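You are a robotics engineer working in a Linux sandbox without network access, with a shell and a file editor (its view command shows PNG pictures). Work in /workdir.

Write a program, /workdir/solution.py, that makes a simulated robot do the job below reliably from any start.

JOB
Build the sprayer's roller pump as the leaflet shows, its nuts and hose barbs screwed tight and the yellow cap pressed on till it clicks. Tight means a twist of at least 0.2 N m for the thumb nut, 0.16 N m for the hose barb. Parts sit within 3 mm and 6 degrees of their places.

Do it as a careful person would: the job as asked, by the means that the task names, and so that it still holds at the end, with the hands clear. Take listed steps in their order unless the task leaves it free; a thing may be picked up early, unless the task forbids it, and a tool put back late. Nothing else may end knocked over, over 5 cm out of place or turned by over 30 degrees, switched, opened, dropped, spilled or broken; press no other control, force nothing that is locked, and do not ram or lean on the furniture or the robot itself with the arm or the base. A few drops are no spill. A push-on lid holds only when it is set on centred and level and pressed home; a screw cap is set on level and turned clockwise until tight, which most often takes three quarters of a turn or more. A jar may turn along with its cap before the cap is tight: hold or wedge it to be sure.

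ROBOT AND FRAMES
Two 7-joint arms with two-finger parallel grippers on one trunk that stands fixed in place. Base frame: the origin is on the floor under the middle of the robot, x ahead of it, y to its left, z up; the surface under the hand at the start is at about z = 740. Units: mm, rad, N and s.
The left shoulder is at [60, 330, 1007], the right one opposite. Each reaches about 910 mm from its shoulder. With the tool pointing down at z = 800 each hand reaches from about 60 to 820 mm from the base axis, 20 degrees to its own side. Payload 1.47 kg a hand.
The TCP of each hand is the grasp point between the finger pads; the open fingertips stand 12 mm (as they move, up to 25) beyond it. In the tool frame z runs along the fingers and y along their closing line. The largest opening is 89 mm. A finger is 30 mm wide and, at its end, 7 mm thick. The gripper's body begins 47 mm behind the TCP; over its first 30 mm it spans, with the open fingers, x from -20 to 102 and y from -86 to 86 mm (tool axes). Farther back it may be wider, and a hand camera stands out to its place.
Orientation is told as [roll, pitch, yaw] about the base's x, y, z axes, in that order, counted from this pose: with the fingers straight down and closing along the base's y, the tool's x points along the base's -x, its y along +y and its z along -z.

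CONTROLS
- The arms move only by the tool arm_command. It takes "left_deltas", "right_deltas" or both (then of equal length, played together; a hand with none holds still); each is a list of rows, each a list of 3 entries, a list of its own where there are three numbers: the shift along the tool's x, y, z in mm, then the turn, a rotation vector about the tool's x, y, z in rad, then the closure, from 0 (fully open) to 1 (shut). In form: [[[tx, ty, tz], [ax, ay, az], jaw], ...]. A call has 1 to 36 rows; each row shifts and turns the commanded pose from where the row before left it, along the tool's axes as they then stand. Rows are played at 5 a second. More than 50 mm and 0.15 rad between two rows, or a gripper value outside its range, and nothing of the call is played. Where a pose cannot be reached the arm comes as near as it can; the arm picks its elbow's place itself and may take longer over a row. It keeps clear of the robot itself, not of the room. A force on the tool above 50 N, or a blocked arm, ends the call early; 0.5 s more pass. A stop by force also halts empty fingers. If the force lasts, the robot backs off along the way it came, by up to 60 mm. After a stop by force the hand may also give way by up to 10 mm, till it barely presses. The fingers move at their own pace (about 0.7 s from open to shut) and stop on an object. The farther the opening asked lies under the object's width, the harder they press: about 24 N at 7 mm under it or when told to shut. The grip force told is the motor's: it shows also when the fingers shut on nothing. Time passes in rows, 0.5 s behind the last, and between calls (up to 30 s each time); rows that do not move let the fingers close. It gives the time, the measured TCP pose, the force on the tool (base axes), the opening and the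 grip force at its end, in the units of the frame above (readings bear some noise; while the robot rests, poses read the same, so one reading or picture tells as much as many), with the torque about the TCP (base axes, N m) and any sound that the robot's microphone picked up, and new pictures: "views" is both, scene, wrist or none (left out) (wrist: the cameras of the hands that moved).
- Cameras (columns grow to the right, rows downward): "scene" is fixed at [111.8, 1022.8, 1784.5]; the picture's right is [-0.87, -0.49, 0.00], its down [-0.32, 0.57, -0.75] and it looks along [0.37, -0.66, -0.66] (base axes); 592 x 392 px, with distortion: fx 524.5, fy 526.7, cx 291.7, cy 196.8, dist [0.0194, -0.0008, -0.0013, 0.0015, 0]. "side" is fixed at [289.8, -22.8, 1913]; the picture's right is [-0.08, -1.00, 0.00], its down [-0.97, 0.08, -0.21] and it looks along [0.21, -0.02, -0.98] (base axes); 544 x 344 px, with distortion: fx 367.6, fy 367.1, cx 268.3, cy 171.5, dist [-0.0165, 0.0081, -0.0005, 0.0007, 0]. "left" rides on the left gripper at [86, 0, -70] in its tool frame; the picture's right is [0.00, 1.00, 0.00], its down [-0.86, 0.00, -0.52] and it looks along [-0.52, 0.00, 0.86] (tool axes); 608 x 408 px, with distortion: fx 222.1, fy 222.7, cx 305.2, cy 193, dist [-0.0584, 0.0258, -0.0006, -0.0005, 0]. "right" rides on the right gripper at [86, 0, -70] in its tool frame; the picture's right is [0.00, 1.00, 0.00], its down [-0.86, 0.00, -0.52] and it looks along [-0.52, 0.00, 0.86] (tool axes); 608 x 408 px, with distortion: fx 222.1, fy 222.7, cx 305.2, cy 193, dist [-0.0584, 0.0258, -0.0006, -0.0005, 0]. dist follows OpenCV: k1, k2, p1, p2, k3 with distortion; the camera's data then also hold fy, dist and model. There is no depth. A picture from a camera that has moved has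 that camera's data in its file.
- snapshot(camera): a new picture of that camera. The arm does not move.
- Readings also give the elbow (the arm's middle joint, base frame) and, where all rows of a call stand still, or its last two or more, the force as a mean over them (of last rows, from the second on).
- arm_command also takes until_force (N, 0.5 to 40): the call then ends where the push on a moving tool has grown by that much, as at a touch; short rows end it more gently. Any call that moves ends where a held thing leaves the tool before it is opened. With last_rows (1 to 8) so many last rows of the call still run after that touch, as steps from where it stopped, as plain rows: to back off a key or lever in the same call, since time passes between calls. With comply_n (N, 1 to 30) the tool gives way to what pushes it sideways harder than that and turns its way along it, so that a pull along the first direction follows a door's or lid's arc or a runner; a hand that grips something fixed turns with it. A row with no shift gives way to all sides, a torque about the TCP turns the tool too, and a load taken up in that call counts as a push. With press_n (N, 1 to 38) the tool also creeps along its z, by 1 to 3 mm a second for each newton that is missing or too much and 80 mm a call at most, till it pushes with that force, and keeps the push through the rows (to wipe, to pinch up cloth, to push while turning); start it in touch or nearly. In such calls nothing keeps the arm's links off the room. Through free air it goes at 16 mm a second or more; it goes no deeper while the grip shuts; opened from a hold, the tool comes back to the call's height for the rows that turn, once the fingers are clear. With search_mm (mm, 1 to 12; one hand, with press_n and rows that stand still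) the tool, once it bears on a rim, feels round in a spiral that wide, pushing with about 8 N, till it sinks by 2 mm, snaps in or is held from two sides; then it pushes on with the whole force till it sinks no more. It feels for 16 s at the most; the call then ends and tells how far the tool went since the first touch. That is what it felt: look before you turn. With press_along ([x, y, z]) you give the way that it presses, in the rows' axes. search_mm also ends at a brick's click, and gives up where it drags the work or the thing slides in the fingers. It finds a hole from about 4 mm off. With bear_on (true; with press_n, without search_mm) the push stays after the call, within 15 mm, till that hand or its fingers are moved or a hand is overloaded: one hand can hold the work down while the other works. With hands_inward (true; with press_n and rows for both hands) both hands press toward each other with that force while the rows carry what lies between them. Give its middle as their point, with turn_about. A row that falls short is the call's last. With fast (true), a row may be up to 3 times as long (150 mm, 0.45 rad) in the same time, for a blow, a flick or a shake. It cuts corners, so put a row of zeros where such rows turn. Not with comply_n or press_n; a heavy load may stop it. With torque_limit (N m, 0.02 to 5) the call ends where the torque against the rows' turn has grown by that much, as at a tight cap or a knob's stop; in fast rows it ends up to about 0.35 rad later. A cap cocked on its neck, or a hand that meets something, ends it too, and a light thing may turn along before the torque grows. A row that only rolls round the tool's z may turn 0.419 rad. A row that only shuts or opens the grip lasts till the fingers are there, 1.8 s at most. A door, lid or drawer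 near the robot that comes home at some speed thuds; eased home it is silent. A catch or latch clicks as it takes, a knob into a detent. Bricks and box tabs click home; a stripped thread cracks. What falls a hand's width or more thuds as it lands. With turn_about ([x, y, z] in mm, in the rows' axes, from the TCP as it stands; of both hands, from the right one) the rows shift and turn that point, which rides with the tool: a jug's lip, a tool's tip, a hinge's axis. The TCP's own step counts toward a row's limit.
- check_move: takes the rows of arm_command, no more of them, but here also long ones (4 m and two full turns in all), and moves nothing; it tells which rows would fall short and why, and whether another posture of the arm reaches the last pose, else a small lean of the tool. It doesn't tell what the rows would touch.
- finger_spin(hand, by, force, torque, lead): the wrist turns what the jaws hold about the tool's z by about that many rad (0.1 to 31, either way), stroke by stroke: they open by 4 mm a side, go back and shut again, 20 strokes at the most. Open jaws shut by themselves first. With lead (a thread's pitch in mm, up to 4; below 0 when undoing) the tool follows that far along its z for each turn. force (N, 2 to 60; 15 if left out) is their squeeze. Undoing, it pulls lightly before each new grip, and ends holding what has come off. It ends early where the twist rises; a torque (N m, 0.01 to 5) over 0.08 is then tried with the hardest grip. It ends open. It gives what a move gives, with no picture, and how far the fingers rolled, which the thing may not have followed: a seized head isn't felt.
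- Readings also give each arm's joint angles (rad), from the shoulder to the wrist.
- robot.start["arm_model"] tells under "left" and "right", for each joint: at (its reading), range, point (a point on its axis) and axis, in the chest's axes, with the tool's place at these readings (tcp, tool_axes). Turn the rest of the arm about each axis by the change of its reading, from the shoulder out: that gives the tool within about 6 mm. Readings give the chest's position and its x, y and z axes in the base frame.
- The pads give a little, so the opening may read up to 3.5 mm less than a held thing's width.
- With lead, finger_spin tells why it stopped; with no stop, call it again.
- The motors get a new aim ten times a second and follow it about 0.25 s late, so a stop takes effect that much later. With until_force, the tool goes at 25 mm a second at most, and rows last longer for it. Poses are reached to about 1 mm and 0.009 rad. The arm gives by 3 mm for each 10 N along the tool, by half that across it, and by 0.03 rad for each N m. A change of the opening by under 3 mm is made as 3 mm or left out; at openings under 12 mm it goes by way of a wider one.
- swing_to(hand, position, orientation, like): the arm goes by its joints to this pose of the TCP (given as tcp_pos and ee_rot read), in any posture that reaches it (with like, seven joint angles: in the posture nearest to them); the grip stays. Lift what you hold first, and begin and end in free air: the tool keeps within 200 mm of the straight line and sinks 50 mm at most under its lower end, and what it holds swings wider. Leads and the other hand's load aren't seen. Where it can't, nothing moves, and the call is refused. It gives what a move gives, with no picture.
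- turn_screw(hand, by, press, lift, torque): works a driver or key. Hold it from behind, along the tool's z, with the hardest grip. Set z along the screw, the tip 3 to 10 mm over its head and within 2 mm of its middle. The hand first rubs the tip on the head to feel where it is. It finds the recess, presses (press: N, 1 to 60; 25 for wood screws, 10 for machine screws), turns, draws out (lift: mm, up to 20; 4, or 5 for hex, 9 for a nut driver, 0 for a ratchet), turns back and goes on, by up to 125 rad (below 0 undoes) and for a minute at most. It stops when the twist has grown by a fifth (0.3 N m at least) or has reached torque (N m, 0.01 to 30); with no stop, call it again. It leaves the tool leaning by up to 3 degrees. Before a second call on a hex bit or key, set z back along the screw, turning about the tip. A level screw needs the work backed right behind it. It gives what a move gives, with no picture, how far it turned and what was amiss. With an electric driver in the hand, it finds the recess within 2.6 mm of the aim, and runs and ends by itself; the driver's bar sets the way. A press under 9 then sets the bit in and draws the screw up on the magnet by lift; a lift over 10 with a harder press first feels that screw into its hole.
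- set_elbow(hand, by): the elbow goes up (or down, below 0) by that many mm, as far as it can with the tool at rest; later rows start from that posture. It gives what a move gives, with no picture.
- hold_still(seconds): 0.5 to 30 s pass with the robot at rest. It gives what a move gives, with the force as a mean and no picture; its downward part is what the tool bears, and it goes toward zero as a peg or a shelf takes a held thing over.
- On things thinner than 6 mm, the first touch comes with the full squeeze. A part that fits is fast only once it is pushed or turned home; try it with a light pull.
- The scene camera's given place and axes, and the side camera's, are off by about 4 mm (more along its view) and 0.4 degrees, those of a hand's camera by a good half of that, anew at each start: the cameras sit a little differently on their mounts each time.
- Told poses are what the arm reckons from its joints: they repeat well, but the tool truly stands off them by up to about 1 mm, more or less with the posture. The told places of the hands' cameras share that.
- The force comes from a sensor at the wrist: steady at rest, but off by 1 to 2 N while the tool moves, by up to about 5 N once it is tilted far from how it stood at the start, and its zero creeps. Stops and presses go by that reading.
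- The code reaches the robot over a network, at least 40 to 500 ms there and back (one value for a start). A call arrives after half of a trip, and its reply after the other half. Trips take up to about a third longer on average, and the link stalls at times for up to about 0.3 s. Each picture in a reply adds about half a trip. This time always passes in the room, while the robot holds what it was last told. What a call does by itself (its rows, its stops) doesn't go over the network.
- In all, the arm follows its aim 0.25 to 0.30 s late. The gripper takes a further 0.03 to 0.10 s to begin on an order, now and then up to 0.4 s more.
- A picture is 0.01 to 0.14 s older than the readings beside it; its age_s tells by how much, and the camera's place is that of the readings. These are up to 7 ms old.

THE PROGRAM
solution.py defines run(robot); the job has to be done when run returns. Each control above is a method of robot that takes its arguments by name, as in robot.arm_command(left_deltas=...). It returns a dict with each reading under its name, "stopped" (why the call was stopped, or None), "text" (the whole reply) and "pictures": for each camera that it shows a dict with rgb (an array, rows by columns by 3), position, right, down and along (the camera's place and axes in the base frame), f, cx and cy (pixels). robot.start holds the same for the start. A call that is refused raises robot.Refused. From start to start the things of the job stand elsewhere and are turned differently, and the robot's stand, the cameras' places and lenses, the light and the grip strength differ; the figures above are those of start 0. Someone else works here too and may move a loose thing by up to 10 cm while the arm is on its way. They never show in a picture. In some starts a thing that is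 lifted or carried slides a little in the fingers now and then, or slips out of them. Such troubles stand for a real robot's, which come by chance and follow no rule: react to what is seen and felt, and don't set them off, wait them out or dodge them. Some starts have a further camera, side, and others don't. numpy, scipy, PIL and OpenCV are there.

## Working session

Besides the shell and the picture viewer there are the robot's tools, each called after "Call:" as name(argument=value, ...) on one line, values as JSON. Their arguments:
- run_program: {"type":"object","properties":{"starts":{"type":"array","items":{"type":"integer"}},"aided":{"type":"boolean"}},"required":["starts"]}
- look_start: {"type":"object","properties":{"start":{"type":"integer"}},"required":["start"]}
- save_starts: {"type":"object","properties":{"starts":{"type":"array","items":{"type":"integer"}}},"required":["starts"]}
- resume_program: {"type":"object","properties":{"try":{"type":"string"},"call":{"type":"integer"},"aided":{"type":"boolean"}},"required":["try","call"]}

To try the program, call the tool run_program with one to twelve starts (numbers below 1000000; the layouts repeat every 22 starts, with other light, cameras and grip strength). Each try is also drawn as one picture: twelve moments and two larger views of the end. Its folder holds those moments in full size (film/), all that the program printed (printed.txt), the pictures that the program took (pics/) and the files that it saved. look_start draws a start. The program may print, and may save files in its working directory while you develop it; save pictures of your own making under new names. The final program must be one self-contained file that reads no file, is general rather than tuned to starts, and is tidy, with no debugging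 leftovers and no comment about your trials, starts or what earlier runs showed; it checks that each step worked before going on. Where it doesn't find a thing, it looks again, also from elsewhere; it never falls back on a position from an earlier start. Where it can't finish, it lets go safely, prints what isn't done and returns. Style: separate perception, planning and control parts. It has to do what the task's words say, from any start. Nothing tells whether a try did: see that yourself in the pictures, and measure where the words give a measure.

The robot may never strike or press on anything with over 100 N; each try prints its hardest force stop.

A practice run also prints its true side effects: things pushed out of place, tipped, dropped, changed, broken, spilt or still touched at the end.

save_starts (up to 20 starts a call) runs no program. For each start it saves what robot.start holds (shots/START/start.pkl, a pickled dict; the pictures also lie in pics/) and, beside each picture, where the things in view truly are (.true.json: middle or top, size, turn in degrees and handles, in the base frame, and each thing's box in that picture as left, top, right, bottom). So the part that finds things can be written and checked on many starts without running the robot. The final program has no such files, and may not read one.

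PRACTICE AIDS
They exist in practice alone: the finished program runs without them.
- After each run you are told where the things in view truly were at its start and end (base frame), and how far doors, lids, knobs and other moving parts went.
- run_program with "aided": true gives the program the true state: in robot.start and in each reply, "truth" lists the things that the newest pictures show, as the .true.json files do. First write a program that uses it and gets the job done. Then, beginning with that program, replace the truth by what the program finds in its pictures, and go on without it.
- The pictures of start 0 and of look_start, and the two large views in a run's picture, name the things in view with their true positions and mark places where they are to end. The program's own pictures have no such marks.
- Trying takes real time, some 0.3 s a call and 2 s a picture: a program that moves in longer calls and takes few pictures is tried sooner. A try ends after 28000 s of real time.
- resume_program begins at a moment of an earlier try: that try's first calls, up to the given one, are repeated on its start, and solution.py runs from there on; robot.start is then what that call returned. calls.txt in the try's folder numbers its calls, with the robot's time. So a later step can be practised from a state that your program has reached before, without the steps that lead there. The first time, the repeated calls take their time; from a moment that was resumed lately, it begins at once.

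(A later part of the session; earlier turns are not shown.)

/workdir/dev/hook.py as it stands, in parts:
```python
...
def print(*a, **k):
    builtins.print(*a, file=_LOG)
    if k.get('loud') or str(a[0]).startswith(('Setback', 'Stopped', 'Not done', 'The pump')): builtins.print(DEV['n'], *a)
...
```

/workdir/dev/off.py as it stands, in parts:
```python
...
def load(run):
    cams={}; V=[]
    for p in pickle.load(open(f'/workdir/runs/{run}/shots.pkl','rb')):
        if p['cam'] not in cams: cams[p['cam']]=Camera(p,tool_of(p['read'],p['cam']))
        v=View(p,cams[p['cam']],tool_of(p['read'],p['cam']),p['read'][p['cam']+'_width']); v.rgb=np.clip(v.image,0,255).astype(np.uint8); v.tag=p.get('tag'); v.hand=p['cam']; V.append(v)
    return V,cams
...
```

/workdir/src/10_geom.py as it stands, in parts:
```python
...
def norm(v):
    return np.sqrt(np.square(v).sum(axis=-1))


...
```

Call:
run_program(starts=[308,309,310,311,312,313,314,315,316,317,318,319], aided=false)

```text
start 308: the program ran to its end; ended at 1983 s after 1158 calls; force stops 0; side effects: none; picture: runs/041_start308/film.png
truly, at the start (base frame, mm): slotted rotor middle [764.0, 334.0, 795.0], turned -160.0 degrees; pump roller middle [766.0, -271.0, 762.0], turned 100.0 degrees; pump roller middle [391.0, 24.0, 762.0], turned 70.0 degrees; pump roller middle [747.0, -327.0, 762.0], turned 88.0 degrees; pump roller middle [728.0, -378.0, 762.0], turned 104.0 degrees; pump roller middle [503.0, -284.0, 749.0], turned -82.0 degrees; pump roller middle [750.0, 21.0, 762.0], turned -135.0 degrees; pump roller middle [461.0, -340.0, 762.0], turned 64.0 degrees; pump roller middle [407.0, -143.0, 762.0], turned -173.0 degrees; end plate middle [582.0, 442.0, 752.0],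 turned -137.0 degrees; shaft seal middle [677.0, 303.0, 744.0], turned -121.0 degrees; pump bearing middle [664.0, 230.0, 745.0], turned -25.0 degrees; thumb nut middle [671.0, -230.0, 751.0], turned -23.0 degrees; thumb nut middle [608.0, -427.0, 751.0], turned 79.0 degrees; thumb nut middle [469.0, -132.0, 751.0], turned 97.0 degrees; thumb nut middle [837.0, -335.0, 751.0], turned -83.0 degrees
truly, at the end (base frame, mm): slotted rotor middle [600.0, 0.0, 808.0], turned 179.0 degrees; pump roller middle [576.0, -24.0, 792.0], turned 144.0 degrees; pump roller middle [568.0, 1.0, 792.0], turned 127.0 degrees; pump roller middle [577.0, 25.0, 792.0], turned 171.0 degrees; pump roller middle [623.0, -24.0, 792.0], turned -33.0 degrees; pump roller middle [600.0, -34.0, 792.0], turned -148.0 degrees; pump roller middle [601.0, 35.0, 792.0], turned 122.0 degrees; pump roller middle [625.0, 23.0, 792.0], turned -85.0 degrees; end plate middle [601.0, 0.0, 827.0], turned 180.0 degrees; shaft seal middle [601.0, 0.0, 827.0], turned -151.0 degrees; pump bearing middle [601.0, 0.0, 836.0], turned -43.0 degrees; thumb nut middle [559.0, 41.0, 834.0], turned 3.0 degrees; thumb nut middle [641.0, 41.0, 834.0], turned 104.0 degrees; thumb nut middle [641.0, -41.0, 834.0], turned -96.0 degrees; thumb nut middle [559.0, -41.0, 834.0], turned -58.0 degrees; hose barb middle [600.0, 100.0, 811.0], turned 55.0 degrees
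Setback: the fingers missed the thumb nut.
Setback: the fingers touched something by the thumb nut.
Setback: the fingers touched something by the thumb nut.
Setback: the hose barb does not go in.
The pump is built.

start 309: the program ran to its end; ended at 1458 s after 779 calls; force stops 0; side effects: none; picture: runs/041_start309/film.png
truly, at the start (base frame, mm): slotted rotor middle [726.0, 124.0, 795.0], turned -98.0 degrees; pump roller middle [388.0, 46.0, 762.0], turned 23.0 degrees; pump roller middle [465.0, -301.0, 762.0], turned -54.0 degrees; pump roller middle [442.0, -37.0, 762.0], turned -46.0 degrees; pump roller middle [738.0, -176.0, 762.0], turned 15.0 degrees; pump roller middle [467.0, 5.0, 762.0], turned 58.0 degrees; pump roller middle [675.0, -222.0, 762.0], turned 102.0 degrees; pump roller middle [352.0, -16.0, 762.0], turned -25.0 degrees; pump roller middle [417.0, -151.0, 762.0], turned 38.0 degrees; end plate middle [613.0, 466.0, 752.0], turned 66.0 degrees; shaft seal middle [474.0, 115.0, 744.0], turned 65.0 degrees; pump bearing middle [721.0, 324.0, 745.0], turned 177.0 degrees; thumb nut middle [748.0, 265.0, 751.0], turned 43.0 degrees; thumb nut middle [422.0, -239.0, 751.0], turned 135.0 degrees; thumb nut middle [754.0, -7.0, 751.0], turned -147.0 degrees; thumb nut middle [684.0, -148.0, 751.0], turned -8.0 degrees
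truly, at the end (base frame, mm): slotted rotor middle [600.0, 100.0, 808.0], turned -90.0 degrees; pump roller middle [624.0, 123.0, 792.0], turned 103.0 degrees; pump roller middle [567.0, 100.0, 792.0], turned -32.0 degrees; pump roller middle [634.0, 100.0, 792.0], turned 20.0 degrees; pump roller middle [576.0, 124.0, 792.0], turned 139.0 degrees; pump roller middle [623.0, 77.0, 792.0], turned 55.0 degrees; pump roller middle [600.0, 135.0, 792.0], turned -41.0 degrees; pump roller middle [577.0, 76.0, 792.0], turned 132.0 degrees; end plate middle [601.0, 100.0, 827.0], turned 0.0 degrees; shaft seal middle [600.0, 100.0, 827.0], turned -57.0 degrees; pump bearing middle [601.0, 100.0, 836.0], turned 151.0 degrees; thumb nut middle [559.0, 141.0, 834.0], turned -23.0 degrees; thumb nut middle [641.0, 141.0, 834.0], turned 175.0 degrees; thumb nut middle [641.0, 59.0, 834.0], turned -155.0 degrees; thumb nut middle [559.0, 59.0, 834.0], turned -2.0 degrees; hose barb middle [600.0, 0.0, 811.0], turned -64.0 degrees
The pump is built.

start 310: the program ran to its end; ended at 1818 s after 897 calls; force stops 0; side effects: none; picture: runs/041_start310/film.png
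truly, at the start (base frame, mm): slotted rotor middle [700.0, 205.0, 795.0], turned -78.0 degrees; pump roller middle [483.0, 38.0, 762.0], turned 95.0 degrees; pump roller middle [426.0, -331.0, 762.0], turned -58.0 degrees; pump roller middle [771.0, -225.0, 762.0], turned -70.0 degrees; pump roller middle [764.0, -175.0, 762.0], turned 13.0 degrees; pump roller middle [817.0, -198.0, 762.0], turned -168.0 degrees; pump roller middle [719.0, -41.0, 762.0], turned 45.0 degrees; pump roller middle [501.0, -30.0, 762.0], turned 50.0 degrees; pump roller middle [672.0, -76.0, 762.0], turned 63.0 degrees; end plate middle [379.0, 414.0, 752.0], turned -157.0 degrees; shaft seal middle [685.0, 323.0, 744.0], turned -137.0 degrees; pump bearing middle [591.0, 449.0, 745.0], turned -114.0 degrees; thumb nut middle [421.0, 116.0, 751.0], turned -128.0 degrees; thumb nut middle [369.0, -94.0, 751.0], turned -160.0 degrees; thumb nut middle [600.0, -331.0, 751.0], turned -8.0 degrees; thumb nut middle [724.0, 83.0, 751.0], turned 140.0 degrees
truly, at the end (base frame, mm): slotted rotor middle [600.0, 100.0, 808.0], turned -90.0 degrees; pump roller middle [633.0, 99.0, 792.0], turned 95.0 degrees; pump roller middle [577.0, 123.0, 792.0], turned -86.0 degrees; pump roller middle [624.0, 76.0, 792.0], turned -108.0 degrees; pump roller middle [600.0, 67.0, 792.0], turned 57.0 degrees; pump roller middle [600.0, 134.0, 792.0], turned -109.0 degrees; pump roller middle [576.0, 76.0, 792.0], turned 45.0 degrees; pump roller middle [624.0, 123.0, 792.0], turned 129.0 degrees; pump roller middle [567.0, 99.0, 792.0], turned 64.0 degrees; end plate middle [601.0, 100.0, 827.0], turned -180.0 degrees; shaft seal middle [600.0, 100.0, 827.0], turned -154.0 degrees; pump bearing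 middle [600.0, 100.0, 836.0], turned -135.0 degrees; thumb nut middle [641.0, 141.0, 834.0], turned -116.0 degrees; thumb nut middle [559.0, 141.0, 834.0], turned -136.0 degrees; thumb nut middle [559.0, 59.0, 834.0], turned 28.0 degrees; thumb nut middle [641.0, 59.0, 834.0], turned 114.0 degrees
Setback: the fingers missed the seal.
The pump is built.

start 311: the program ran to its end; ended at 2450 s after 890 calls; force stops 0; side effects: none; picture: runs/041_start311/film.png
truly, at the start (base frame, mm): slotted rotor middle [429.0, 292.0, 792.0], turned -167.0 degrees; pump roller middle [657.0, -178.0, 762.0], turned 48.0 degrees; pump roller middle [709.0, -231.0, 762.0], turned -75.0 degrees; pump roller middle [414.0, -67.0, 762.0], turned -100.0 degrees; pump roller middle [632.0, -301.0, 762.0], turned 96.0 degrees; pump roller middle [474.0, -191.0, 762.0], turned 129.0 degrees; pump roller middle [433.0, -300.0, 762.0], turned -5.0 degrees; pump roller middle [883.0, -169.0, 762.0], turned 3.0 degrees; pump roller middle [734.0, 4.0, 762.0], turned 45.0 degrees; end plate middle [654.0, 487.0, 752.0], turned -153.0 degrees; shaft seal middle [675.0, 242.0, 744.0], turned 23.0 degrees; pump bearing middle [532.0, 275.0, 745.0], turned -84.0 degrees; thumb nut middle [652.0, -252.0, 751.0], turned -61.0 degrees; thumb nut middle [383.0, -194.0, 751.0], turned -34.0 degrees; thumb nut middle [744.0, -292.0, 751.0], turned 25.0 degrees; thumb nut middle [737.0, -171.0, 751.0], turned -177.0 degrees
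truly, at the end (base frame, mm): slotted rotor middle [600.0, 49.0, 808.0], turned 135.0 degrees; pump roller middle [576.0, 26.0, 792.0], turned 64.0 degrees; pump roller middle [600.0, 15.0, 792.0], turned -38.0 degrees; pump roller middle [624.0, 72.0, 792.0], turned -41.0 degrees; pump roller middle [567.0, 49.0, 792.0], turned 139.0 degrees; pump roller middle [601.0, 82.0, 792.0], turned 108.0 degrees; pump roller middle [577.0, 73.0, 792.0], turned -43.0 degrees; pump roller middle [881.0, -130.0, 752.0], turned -9.0 degrees; pump roller middle [624.0, 26.0, 792.0], turned -30.0 degrees; end plate middle [654.0, 487.0, 752.0], turned -153.0 degrees; shaft seal middle [675.0, 242.0, 744.0], turned 23.0 degrees; pump bearing middle [532.0, 275.0, 745.0], turned -84.0 degrees; thumb nut middle [652.0, -252.0, 751.0], turned -61.0 degrees; thumb nut middle [383.0, -194.0, 751.0], turned -34.0 degrees; thumb nut middle [744.0, -292.0, 751.0], turned 25.0 degrees; thumb nut middle [737.0, -171.0, 751.0], turned -177.0 degrees
Setback: the right arm did not get there: stopped in row 4 (right hand): the held thing left the tool; the commanded pose is now the measured one.
Setback: there is no way to fetch the roller.
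Setback: there is no way to fetch the roller.
Setback: there is no way to fetch the roller.
Setback: there is no way to fetch the roller.
Not done: roller 8, end plate 1, thumb nut 1, thumb nut 2, thumb nut 3, thumb nut 4, seal 1, bearing 1, hose barb 1, hose barb 2, cap 1

start 312: the program ran to its end; ended at 1381 s after 812 calls; force stops 0; side effects: none; picture: runs/041_start312/film.png
truly, at the start (base frame, mm): slotted rotor middle [454.0, 77.0, 795.0], turned -22.0 degrees; pump roller middle [697.0, -206.0, 762.0], turned 97.0 degrees; pump roller middle [455.0, -203.0, 762.0], turned -78.0 degrees; pump roller middle [729.0, -280.0, 762.0], turned 67.0 degrees; pump roller middle [450.0, -65.0, 762.0], turned -66.0 degrees; pump roller middle [521.0, -120.0, 762.0], turned 17.0 degrees; pump roller middle [756.0, -173.0, 762.0], turned 147.0 degrees; pump roller middle [477.0, -359.0, 762.0], turned -16.0 degrees; pump roller middle [522.0, -255.0, 762.0], turned 127.0 degrees; end plate middle [521.0, 393.0, 752.0], turned -55.0 degrees; shaft seal middle [862.0, 350.0, 744.0], turned -99.0 degrees; pump bearing middle [771.0, 297.0, 745.0], turned 76.0 degrees; thumb nut middle [593.0, -454.0, 751.0], turned 91.0 degrees; thumb nut middle [763.0, -429.0, 751.0], turned -63.0 degrees; thumb nut middle [406.0, -286.0, 751.0], turned -156.0 degrees; thumb nut middle [773.0, 39.0, 751.0], turned 31.0 degrees
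truly, at the end (base frame, mm): slotted rotor middle [650.0, 0.0, 808.0], turned 1.0 degrees; pump roller middle [650.0, -32.0, 792.0], turned 144.0 degrees; pump roller middle [626.0, 25.0, 792.0], turned -58.0 degrees; pump roller middle [675.0, -23.0, 792.0], turned 46.0 degrees; pump roller middle [674.0, 23.0, 792.0], turned 9.0 degrees; pump roller middle [650.0, 33.0, 792.0], turned -6.0 degrees; pump roller middle [683.0, 0.0, 792.0], turned 124.0 degrees; pump roller middle [617.0, 0.0, 792.0], turned 21.0 degrees; pump roller middle [627.0, -24.0, 792.0], turned 153.0 degrees; end plate middle [651.0, 0.0, 827.0], turned -90.0 degrees; shaft seal middle [651.0, 0.0, 827.0], turned -162.0 degrees; pump bearing middle [651.0, 0.0, 836.0], turned 45.0 degrees; thumb nut middle [609.0, 41.0, 834.0], turned 131.0 degrees; thumb nut middle [609.0, -41.0, 834.0], turned -24.0 degrees; thumb nut middle [691.0, 41.0, 834.0], turned -131.0 degrees; thumb nut middle [691.0, -41.0, 834.0], turned -20.0 degrees
The pump is built.

start 313: the program ran to its end; ended at 1557 s after 909 calls; force stops 0; side effects: none; picture: runs/041_start313/film.png
truly, at the start (base frame, mm): slotted rotor middle [653.0, 356.0, 792.0], turned 26.0 degrees; pump roller middle [728.0, -15.0, 762.0], turned 168.0 degrees; pump roller middle [644.0, -215.0, 762.0], turned -131.0 degrees; pump roller middle [444.0, 87.0, 762.0], turned 51.0 degrees; pump roller middle [424.0, -153.0, 762.0], turned -25.0 degrees; pump roller middle [482.0, -248.0, 762.0], turned 4.0 degrees; pump roller middle [663.0, -61.0, 762.0], turned -106.0 degrees; pump roller middle [711.0, 157.0, 762.0], turned 21.0 degrees; pump roller middle [647.0, -131.0, 762.0], turned 47.0 degrees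; end plate middle [615.0, 554.0, 752.0], turned 59.0 degrees; shaft seal middle [367.0, 237.0, 744.0], turned 64.0 degrees; pump bearing middle [733.0, 299.0, 745.0], turned -23.0 degrees; thumb nut middle [314.0, -26.0, 751.0], turned -34.0 degrees; thumb nut middle [413.0, -7.0, 751.0], turned -82.0 degrees; thumb nut middle [823.0, -225.0, 751.0], turned -18.0 degrees; thumb nut middle [767.0, -303.0, 751.0], turned 163.0 degrees
truly, at the end (base frame, mm): slotted rotor middle [600.0, 100.0, 808.0], turned 3.0 degrees; pump roller middle [625.0, 78.0, 792.0], turned 109.0 degrees; pump roller middle [578.0, 76.0, 792.0], turned -98.0 degrees; pump roller middle [634.0, 102.0, 792.0], turned 69.0 degrees; pump roller middle [622.0, 125.0, 792.0], turned 68.0 degrees; pump roller middle [575.0, 123.0, 792.0], turned 31.0 degrees; pump roller middle [567.0, 98.0, 792.0], turned -110.0 degrees; pump roller middle [599.0, 132.0, 792.0], turned 35.0 degrees; pump roller middle [602.0, 66.0, 792.0], turned 103.0 degrees; end plate middle [600.0, 100.0, 827.0], turned 90.0 degrees; shaft seal middle [600.0, 100.0, 827.0], turned 48.0 degrees; pump bearing middle [600.0, 100.0, 836.0], turned -29.0 degrees; thumb nut middle [641.0, 141.0, 834.0], turned 8.0 degrees; thumb nut middle [559.0, 141.0, 834.0], turned -56.0 degrees; thumb nut middle [641.0, 59.0, 834.0], turned -11.0 degrees; thumb nut middle [559.0, 59.0, 834.0], turned -171.0 degrees
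Setback: the rotor is not where it was.
Setback: the fingers missed the cap.
The pump is built.

start 314: the program ran to its end; ended at 2201 s after 1247 calls; force stops 0; side effects: none; picture: runs/041_start314/film.png
truly, at the start (base frame, mm): slotted rotor middle [374.0, 275.0, 795.0], turned 172.0 degrees; pump roller middle [679.0, -72.0, 762.0], turned 151.0 degrees; pump roller middle [481.0, -46.0, 762.0], turned -151.0 degrees; pump roller middle [643.0, -237.0, 762.0], turned -68.0 degrees; pump roller middle [777.0, -270.0, 762.0], turned 32.0 degrees; pump roller middle [474.0, 249.0, 762.0], turned -99.0 degrees; pump roller middle [753.0, 186.0, 762.0], turned -41.0 degrees; pump roller middle [788.0, -149.0, 762.0], turned -12.0 degrees; pump roller middle [729.0, 113.0, 762.0], turned 42.0 degrees; end plate middle [582.0, 611.0, 752.0], turned 66.0 degrees; shaft seal middle [816.0, 524.0, 744.0], turned 32.0 degrees; pump bearing middle [911.0, 455.0, 745.0], turned 77.0 degrees; thumb nut middle [749.0, -98.0, 751.0], turned 93.0 degrees; thumb nut middle [595.0, -215.0, 751.0], turned -128.0 degrees; thumb nut middle [690.0, -10.0, 751.0], turned 96.0 degrees; thumb nut middle [656.0, -146.0, 751.0], turned 133.0 degrees
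truly, at the end (base frame, mm): slotted rotor middle [600.0, 200.0, 808.0], turned 139.0 degrees; pump roller middle [568.0, 198.0, 792.0], turned -162.0 degrees; pump roller middle [625.0, 177.0, 792.0], turned 3.0 degrees; pump roller middle [602.0, 165.0, 792.0], turned 14.0 degrees; pump roller middle [633.0, 201.0, 792.0], turned -123.0 degrees; pump roller middle [576.0, 221.0, 792.0], turned -9.0 degrees; pump roller middle [578.0, 175.0, 792.0], turned 80.0 degrees; pump roller middle [598.0, 233.0, 792.0], turned 15.0 degrees; end plate middle [600.0, 199.0, 827.0], turned 0.0 degrees; shaft seal middle [600.0, 200.0, 827.0], turned -55.0 degrees; pump bearing middle [600.0, 200.0, 836.0], turned -40.0 degrees; thumb nut middle [559.0, 241.0, 834.0], turned 168.0 degrees; thumb nut middle [641.0, 159.0, 834.0], turned -97.0 degrees; thumb nut middle [641.0, 241.0, 834.0], turned 110.0 degrees; thumb nut middle [559.0, 159.0, 834.0], turned 129.0 degrees; hose barb middle [600.0, 300.0, 811.0], turned 55.0 degrees
Setback: the rotor is not where it was.
Setback: the right arm did not get there: stopped (right hand): the held thing left the tool; the commanded pose is now the measured one.
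Setback: the right arm did not get there: stopped in row 5 (right hand): the held thing left the tool; the commanded pose is now the measured one.
Setback: swing_to was refused: it found no way there; nothing moved.
Setback: the right arm did not get there: stopped (right hand): the held thing left the tool; the commanded pose is now the measured one.
The pump is built.

start 315: the program ran to its end; ended at 2003 s after 1029 calls; force stops 0; side effects: none; picture: runs/041_start315/film.png
truly, at the start (base frame, mm): slotted rotor middle [700.0, -99.0, 795.0], turned -80.0 degrees; pump roller middle [696.0, -416.0, 762.0], turned -122.0 degrees; pump roller middle [401.0, 4.0, 762.0], turned 105.0 degrees; pump roller middle [676.0, -312.0, 762.0], turned 6.0 degrees; pump roller middle [708.0, -203.0, 762.0], turned 124.0 degrees; pump roller middle [556.0, -400.0, 762.0], turned -68.0 degrees; pump roller middle [645.0, -182.0, 762.0], turned 160.0 degrees; pump roller middle [800.0, -302.0, 762.0], turned -13.0 degrees; pump roller middle [358.0, -232.0, 762.0], turned 28.0 degrees; end plate middle [728.0, 309.0, 752.0], turned -15.0 degrees; shaft seal middle [466.0, 363.0, 744.0], turned 129.0 degrees; pump bearing middle [446.0, 261.0, 745.0], turned -66.0 degrees; thumb nut middle [489.0, -46.0, 751.0], turned 170.0 degrees; thumb nut middle [688.0, -261.0, 751.0], turned 55.0 degrees; thumb nut middle [737.0, -285.0, 751.0], turned -5.0 degrees; thumb nut middle [782.0, -346.0, 751.0], turned -90.0 degrees
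truly, at the end (base frame, mm): slotted rotor middle [600.0, 0.0, 808.0], turned -45.0 degrees; pump roller middle [577.0, -24.0, 792.0], turned -74.0 degrees; pump roller middle [600.0, 32.0, 792.0], turned 122.0 degrees; pump roller middle [567.0, 0.0, 792.0], turned 42.0 degrees; pump roller middle [601.0, -32.0, 792.0], turned 171.0 degrees; pump roller middle [634.0, 0.0, 792.0], turned -57.0 degrees; pump roller middle [577.0, 24.0, 792.0], turned -96.0 degrees; pump roller middle [624.0, -23.0, 792.0], turned -45.0 degrees; pump roller middle [624.0, 23.0, 792.0], turned 33.0 degrees; end plate middle [601.0, -1.0, 827.0], turned -90.0 degrees; shaft seal middle [601.0, 0.0, 827.0], turned 101.0 degrees; pump bearing middle [600.0, 0.0, 836.0], turned -79.0 degrees; thumb nut middle [641.0, 41.0, 834.0], turned -45.0 degrees; thumb nut middle [559.0, 41.0, 834.0], turned 94.0 degrees; thumb nut middle [559.0, -41.0, 834.0], turned 7.0 degrees; thumb nut middle [641.0, -41.0, 834.0], turned -65.0 degrees
Setback: the right arm did not get there: stopped in row 7 (right hand): the held thing left the tool; the commanded pose is now the measured one.
Setback: the right arm did not get there: stopped (right hand): the held thing left the tool; the commanded pose is now the measured one.
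Setback: the right arm did not get there: stopped in row 5 (right hand): the held thing left the tool; the commanded pose is now the measured one.
The pump is built.

start 316: the program ran to its end; ended at 1717 s after 978 calls; force stops 0; side effects: none; picture: runs/041_start316/film.png
truly, at the start (base frame, mm): slotted rotor middle [384.0, 197.0, 795.0], turned -128.0 degrees; pump roller middle [485.0, 49.0, 762.0], turned -53.0 degrees; pump roller middle [848.0, -21.0, 762.0], turned 105.0 degrees; pump roller middle [764.0, -97.0, 762.0], turned 133.0 degrees; pump roller middle [655.0, -66.0, 762.0], turned 179.0 degrees; pump roller middle [691.0, 303.0, 762.0], turned 80.0 degrees; pump roller middle [418.0, -20.0, 762.0], turned 72.0 degrees; pump roller middle [378.0, -14.0, 762.0], turned 35.0 degrees; pump roller middle [407.0, -145.0, 762.0], turned -165.0 degrees; end plate middle [540.0, 624.0, 752.0], turned -156.0 degrees; shaft seal middle [481.0, 273.0, 744.0], turned 167.0 degrees; pump bearing middle [808.0, 578.0, 745.0], turned 89.0 degrees; thumb nut middle [722.0, 177.0, 751.0], turned 178.0 degrees; thumb nut middle [558.0, -235.0, 751.0], turned -94.0 degrees; thumb nut middle [784.0, -28.0, 751.0], turned 0.0 degrees; thumb nut middle [489.0, 115.0, 751.0], turned 149.0 degrees
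truly, at the end (base frame, mm): pump roller middle [597.0, 233.0, 792.0], turned -82.0 degrees; pump roller middle [626.0, 179.0, 792.0], turned 47.0 degrees; pump roller middle [603.0, 167.0, 792.0], turned 152.0 degrees; pump roller middle [579.0, 174.0, 792.0], turned -116.0 degrees; pump roller middle [566.0, 197.0, 792.0], turned 61.0 degrees; pump roller middle [621.0, 225.0, 792.0], turned 149.0 degrees; pump roller middle [633.0, 203.0, 792.0], turned 41.0 degrees; pump roller middle [574.0, 221.0, 792.0], turned -128.0 degrees; end plate middle [600.0, 200.0, 827.0], turned 179.0 degrees; pump bearing middle [600.0, 200.0, 836.0], turned 42.0 degrees; thumb nut middle [641.0, 159.0, 834.0], turned 174.0 degrees; thumb nut middle [559.0, 159.0, 834.0], turned -58.0 degrees; thumb nut middle [559.0, 241.0, 834.0], turned 84.0 degrees; thumb nut middle [641.0, 241.0, 834.0], turned 139.0 degrees; hose barb middle [600.0, 300.0, 811.0], turned 70.0 degrees; hose barb middle [600.0, 100.0, 811.0], turned -35.0 degrees
Setback: the thumb nut is not where it was.
Setback: the left arm did not get there: stopped in row 5 (left hand): the held thing left the tool; the commanded pose is now the measured one.
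The pump is built.

start 317: the program ran to its end; ended at 1430 s after 872 calls; force stops 0; side effects: none; picture: runs/041_start317/film.png
truly, at the start (base frame, mm): slotted rotor middle [674.0, 255.0, 795.0], turned 180.0 degrees; pump roller middle [478.0, -190.0, 762.0], turned -93.0 degrees; pump roller middle [481.0, 228.0, 762.0], turned 28.0 degrees; pump roller middle [759.0, 135.0, 762.0], turned -112.0 degrees; pump roller middle [668.0, -237.0, 762.0], turned 6.0 degrees; pump roller middle [541.0, -284.0, 762.0], turned 137.0 degrees; pump roller middle [766.0, -253.0, 762.0], turned -154.0 degrees; pump roller middle [612.0, -376.0, 762.0], turned -101.0 degrees; pump roller middle [751.0, 55.0, 762.0], turned 87.0 degrees; end plate middle [588.0, 565.0, 752.0], turned -36.0 degrees; shaft seal middle [431.0, 368.0, 744.0], turned 40.0 degrees; pump bearing middle [781.0, 387.0, 745.0], turned -39.0 degrees; thumb nut middle [672.0, -83.0, 751.0], turned 7.0 degrees; thumb nut middle [472.0, 21.0, 751.0], turned -168.0 degrees; thumb nut middle [383.0, 22.0, 751.0], turned -94.0 degrees; thumb nut middle [692.0, -35.0, 751.0], turned -162.0 degrees
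truly, at the end (base frame, mm): slotted rotor middle [601.0, 100.0, 808.0], turned -178.0 degrees; pump roller middle [623.0, 123.0, 792.0], turned -17.0 degrees; pump roller middle [600.0, 134.0, 792.0], turned -125.0 degrees; pump roller middle [579.0, 76.0, 792.0], turned 27.0 degrees; pump roller middle [576.0, 122.0, 792.0], turned 108.0 degrees; pump roller middle [601.0, 66.0, 792.0], turned -89.0 degrees; pump roller middle [568.0, 99.0, 792.0], turned -71.0 degrees; pump roller middle [625.0, 77.0, 792.0], turned 100.0 degrees; end plate middle [601.0, 100.0, 827.0], turned -90.0 degrees; pump bearing middle [601.0, 100.0, 836.0], turned -75.0 degrees; thumb nut middle [559.0, 59.0, 834.0], turned 1.0 degrees; thumb nut middle [559.0, 141.0, 834.0], turned -99.0 degrees; thumb nut middle [641.0, 141.0, 834.0], turned -66.0 degrees; thumb nut middle [641.0, 59.0, 834.0], turned -108.0 degrees; hose barb middle [600.0, 0.0, 811.0], turned -65.0 degrees; hose barb middle [600.0, 200.0, 811.0], turned 72.0 degrees
The pump is built.

start 318: the program ran to its end; ended at 1827 s after 913 calls; force stops 0; side effects: none; picture: runs/041_start318/film.png
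truly, at the start (base frame, mm): slotted rotor middle [450.0, 224.0, 792.0], turned 135.0 degrees; pump roller middle [484.0, -70.0, 762.0], turned 21.0 degrees; pump roller middle [481.0, -265.0, 762.0], turned 146.0 degrees; pump roller middle [466.0, 93.0, 762.0], turned 22.0 degrees; pump roller middle [757.0, -130.0, 762.0], turned -173.0 degrees; pump roller middle [794.0, -252.0, 762.0], turned 72.0 degrees; pump roller middle [641.0, -328.0, 762.0], turned 149.0 degrees; pump roller middle [761.0, -77.0, 762.0], turned 83.0 degrees; pump roller middle [443.0, -161.0, 762.0], turned -103.0 degrees; end plate middle [497.0, 403.0, 752.0], turned -73.0 degrees; shaft seal middle [891.0, 258.0, 744.0], turned 123.0 degrees; pump bearing middle [727.0, 191.0, 745.0], turned 43.0 degrees; thumb nut middle [750.0, -441.0, 751.0], turned -116.0 degrees; thumb nut middle [717.0, -275.0, 751.0], turned 83.0 degrees; thumb nut middle [739.0, -386.0, 751.0], turned 21.0 degrees; thumb nut middle [713.0, -181.0, 751.0], turned 164.0 degrees
truly, at the end (base frame, mm): slotted rotor middle [600.0, 0.0, 808.0], turned 136.0 degrees; pump roller middle [567.0, 0.0, 792.0], turned 3.0 degrees; pump roller middle [601.0, -34.0, 792.0], turned -154.0 degrees; pump roller middle [623.0, 22.0, 792.0], turned -112.0 degrees; pump roller middle [633.0, 0.0, 792.0], turned 108.0 degrees; pump roller middle [624.0, -23.0, 792.0], turned 116.0 degrees; pump roller middle [600.0, 34.0, 792.0], turned 157.0 degrees; pump roller middle [577.0, -25.0, 792.0], turned -26.0 degrees; end plate middle [601.0, 0.0, 827.0], turned -90.0 degrees; pump bearing middle [601.0, 0.0, 836.0], turned -31.0 degrees; thumb nut middle [641.0, -41.0, 834.0], turned -78.0 degrees; thumb nut middle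 [641.0, 41.0, 834.0], turned 108.0 degrees; thumb nut middle [559.0, -41.0, 834.0], turned 105.0 degrees; thumb nut middle [559.0, 41.0, 834.0], turned -127.0 degrees; hose barb middle [600.0, 100.0, 811.0], turned -64.0 degrees; hose barb middle [600.0, -100.0, 811.0], turned -80.0 degrees
The pump is built.

start 319: the program ran to its end; ended at 1553 s after 907 calls; force stops 0; side effects: none; picture: runs/041_start319/film.png
truly, at the start (base frame, mm): slotted rotor middle [408.0, 56.0, 795.0], turned 170.0 degrees; pump roller middle [381.0, -137.0, 762.0], turned 93.0 degrees; pump roller middle [651.0, -213.0, 762.0], turned 156.0 degrees; pump roller middle [756.0, 26.0, 762.0], turned -62.0 degrees; pump roller middle [624.0, -68.0, 762.0], turned 100.0 degrees; pump roller middle [628.0, -286.0, 762.0], turned -92.0 degrees; pump roller middle [746.0, -16.0, 762.0], turned -46.0 degrees; pump roller middle [736.0, -86.0, 762.0], turned -170.0 degrees; pump roller middle [665.0, -122.0, 762.0], turned 178.0 degrees; end plate middle [599.0, 473.0, 752.0], turned -96.0 degrees; shaft seal middle [675.0, 302.0, 744.0], turned -88.0 degrees; pump bearing middle [843.0, 400.0, 745.0], turned -132.0 degrees; thumb nut middle [734.0, 219.0, 751.0], turned 160.0 degrees; thumb nut middle [392.0, -200.0, 751.0], turned 133.0 degrees; thumb nut middle [449.0, -220.0, 751.0], turned 133.0 degrees; thumb nut middle [779.0, -237.0, 751.0], turned -2.0 degrees
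truly, at the end (base frame, mm): slotted rotor middle [600.0, 100.0, 808.0], turned 179.0 degrees; pump roller middle [624.0, 122.0, 792.0], turned 179.0 degrees; pump roller middle [568.0, 100.0, 792.0], turned 178.0 degrees; pump roller middle [623.0, 77.0, 792.0], turned -98.0 degrees; pump roller middle [600.0, 133.0, 792.0], turned 64.0 degrees; pump roller middle [634.0, 100.0, 792.0], turned -33.0 degrees; pump roller middle [600.0, 65.0, 792.0], turned -136.0 degrees; pump roller middle [577.0, 77.0, 792.0], turned -165.0 degrees; end plate middle [601.0, 99.0, 827.0], turned -90.0 degrees; shaft seal middle [601.0, 100.0, 827.0], turned -102.0 degrees; pump bearing middle [601.0, 100.0, 836.0], turned 154.0 degrees; thumb nut middle [559.0, 59.0, 834.0], turned -176.0 degrees; thumb nut middle [641.0, 141.0, 834.0], turned 159.0 degrees; thumb nut middle [559.0, 141.0, 834.0], turned 156.0 degrees; thumb nut middle [641.0, 59.0, 834.0], turned 24.0 degrees; hose barb middle [600.0, 200.0, 811.0], turned 41.0 degrees
Setback: the left arm did not get there: stopped (left hand): the held thing left the tool; the commanded pose is now the measured one.
The pump is built.
```

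View /workdir/runs/041_start311/film.png

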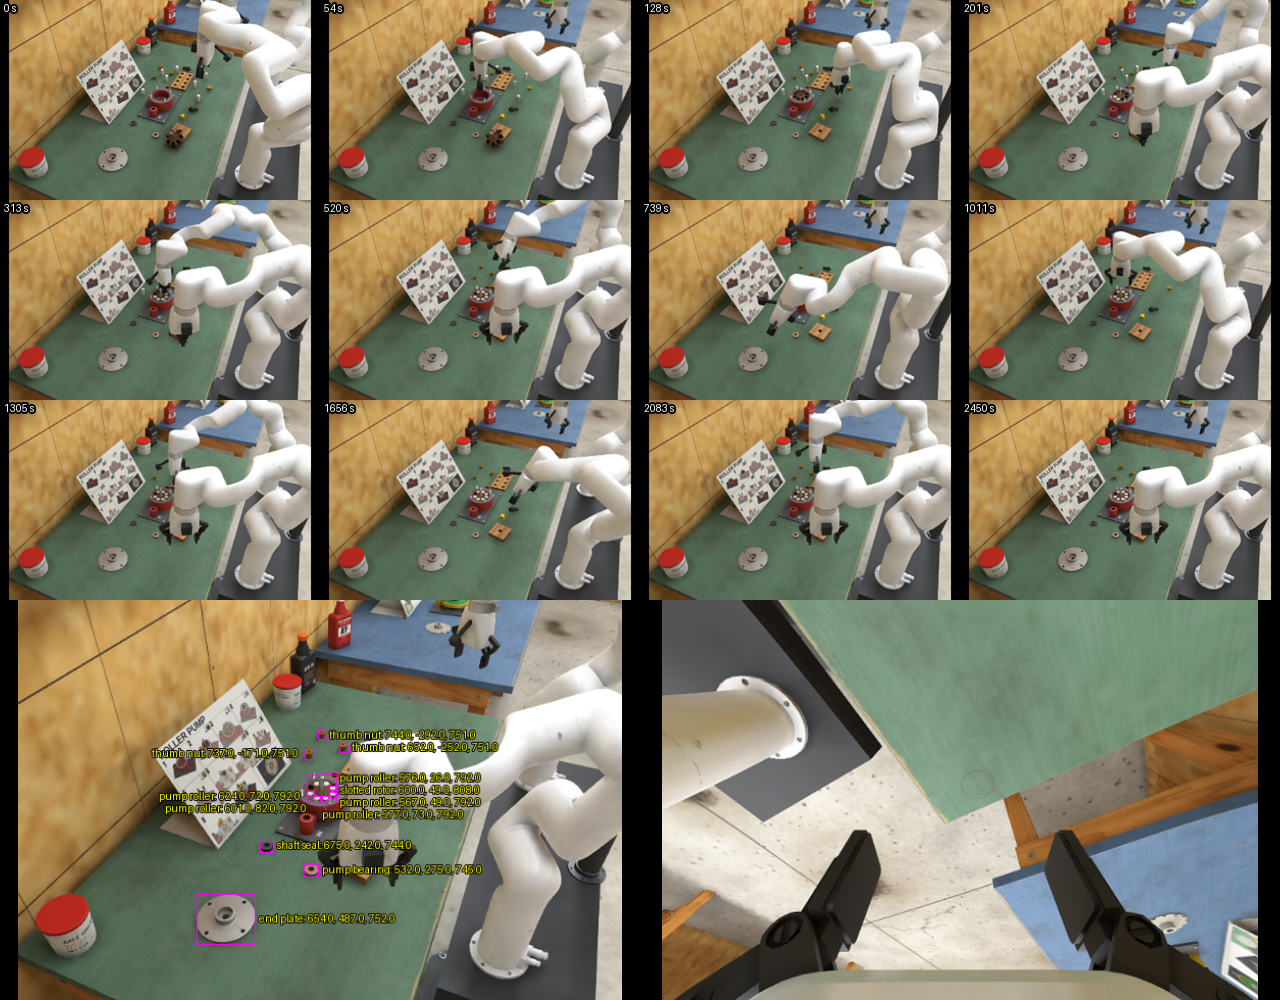

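```bash
cd /workdir; ls runs/041_start311 runs/041_start311/film; ls runs/041_start311/pics | wc -l; grep -n "left the tool" runs/041_start311/calls.txt | head; head -5 runs/041_start311/calls.txt | cut -c1-300
```

```text
runs/041_start311:
calls.txt
film
film.png
pics
printed.txt
solution.py

runs/041_start311/film:
00_0s.png
01_54s.png
02_128s.png
03_201s.png
04_313s.png
05_520s.png
06_739s.png
07_1011s.png
08_1305s.png
09_1656s.png
10_2083s.png
11_2450s.png
684
1 2.8 s swing_to
2 7.6 s swing_to
3 7.7 s snapshot
4 10.0 s swing_to
5 10.1 s snapshot
```

```bash
cd /workdir && ls runs/041_start311/pics | head -8; cat > /tmp/near.py <<'EOF'
import json,glob,sys,numpy as np,cv2
d=sys.argv[1]; p=np.array([float(x) for x in sys.argv[2].split(',')])
rows=[]
for f in sorted(glob.glob(d+'/pics/*.json')):
    j=json.load(open(f))
    if 'position' not in j: continue
    pos=np.array(j['position']); R=np.array([j['right'],j['down'],j['along']]); c=R@(p-pos)
    if c[2]<20: continue
    u=j['f']*c[0]/c[2]+j['cx']; v=j['f']*c[1]/c[2]+j['cy']
    if 20<u<590 and 10<v<340: rows.append((f.split('/')[-1],round(np.linalg.norm(p-pos)),round(u),round(v)))
print(len(rows)); print([r for r in rows if r[1]<330][:40])
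EOF
python /tmp/near.py runs/041_start311 881,-130,752
```

```text
000_left.json
000_left.png
000_right.json
000_right.png
000_scene.json
000_scene.png
000_side.json
000_side.png
107
[('244_right.json', 210, 275, 204), ('307_right.json', 280, 529, 181), ('399_right.json', 221, 362, 188), ('855_right.json', 221, 361, 187)]
```

```bash
cd /workdir && sed -n 385,412p runs/041_start311/calls.txt | tr '\n' ';'; ls runs/041_start311/pics/*.png | awk -F/ '{print $NF}' | awk -F_ '$1>380 && $1<440' | tr '\n' ' '; cat > /tmp/tile.py <<'EOF'
import sys,cv2,numpy as np
out=sys.argv[1]; ims=[cv2.imread(f) for f in sys.argv[2:]]
ims=[cv2.resize(i,(608,408)) for i in ims]
for i,f in zip(ims,sys.argv[2:]): cv2.putText(i,f.split('/')[-1],(5,20),0,0.6,(0,255,255),2)
if len(ims)%2: ims.append(np.zeros_like(ims[0]))
cv2.imwrite(out,np.vstack([np.hstack(ims[k:k+2]) for k in range(0,len(ims),2)]))
EOF
P=runs/041_start311/pics; python /tmp/tile.py /tmp/t1.png $P/244_right.png $P/399_right.png $P/855_right.png $P/307_right.png
```

```text
385 741.2 s swing_to;386 741.4 s snapshot;387 743.0 s swing_to;388 743.2 s snapshot;389 745.8 s swing_to;390 745.9 s snapshot;391 750.1 s swing_to;392 750.3 s snapshot;393 753.1 s swing_to;394 753.2 s snapshot;395 756.0 s swing_to;396 756.1 s snapshot;397 758.9 s swing_to;398 759.0 s snapshot;399 792.1 s swing_to;400 795.2 s swing_to;401 798.8 s swing_to;402 798.9 s snapshot;403 829.3 s swing_to;404 832.8 s swing_to;405 832.9 s snapshot;406 862.3 s swing_to;407 864.7 s swing_to;408 866.8 s swing_to;409 866.9 s snapshot;410 896.5 s swing_to;411 899.8 s swing_to;412 899.9 s snapshot;382_left.png 384_left.png 386_left.png 389_left.png 394_right.png 399_right.png 403_right.png 405_right.png 407_right.png 409_right.png 411_right.png 413_right.png 415_right.png 417_right.png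 419_right.png 421_right.png 425_left.png 427_left.png 430_left.png 432_left.png 434_left.png 436_left.png 438_left.png 
```

View /tmp/t1.png

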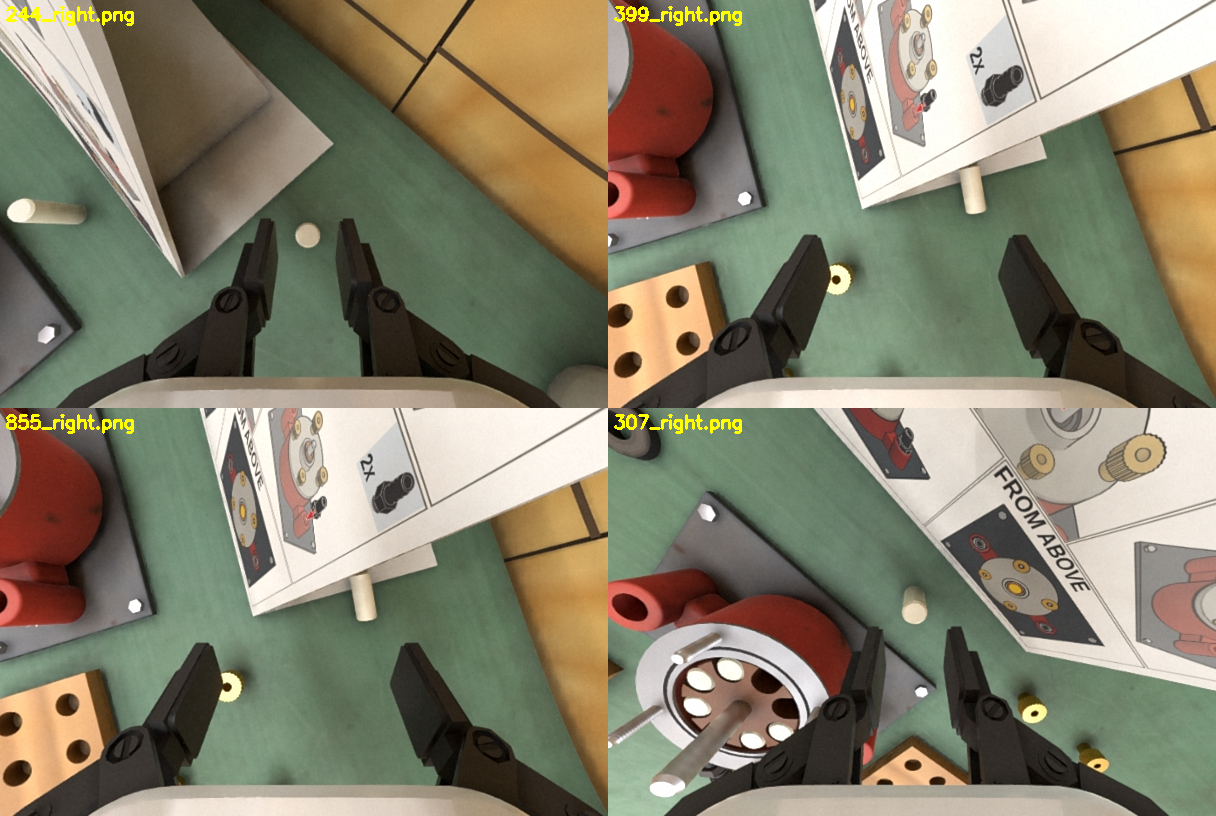

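```bash
cd /workdir && cat > /tmp/ends.py <<'EOF'
import sys,glob,cv2,numpy as np,json
tiles=[]
for d in sorted(glob.glob(f'/workdir/runs/{sys.argv[1]}_start*')):
    last=sorted(glob.glob(d+'/film/*.png'))[-1]; im=cv2.imread(last)
    hsv=cv2.cvtColor(im,cv2.COLOR_BGR2HSV)
    pics=sorted(glob.glob(d+'/pics/*t.png'),key=lambda f:int(f.split('/')[-1].split('_')[0]))
    h=cv2.imread(pics[-1])[60:340,130:480]
    s=im.shape[1]/592
    c=cv2.resize(im[int(120*s):int(290*s),int(210*s):int(380*s)],(280,280),interpolation=cv2.INTER_CUBIC)
    t=np.hstack([c,h]); cv2.putText(t,d.split('start')[-1],(5,22),0,0.8,(0,255,255),2); tiles.append(t)
for k in range(0,len(tiles),6):
    T=tiles[k:k+6]
    if len(T)%2: T.append(np.zeros_like(T[0]))
    cv2.imwrite(f'/tmp/ends{k//6}.png',np.vstack([np.hstack(T[i:i+2]) for i in range(0,len(T),2)]))
print(im.shape)
EOF
python /tmp/ends.py 041
```

```text
(400, 640, 3)
```

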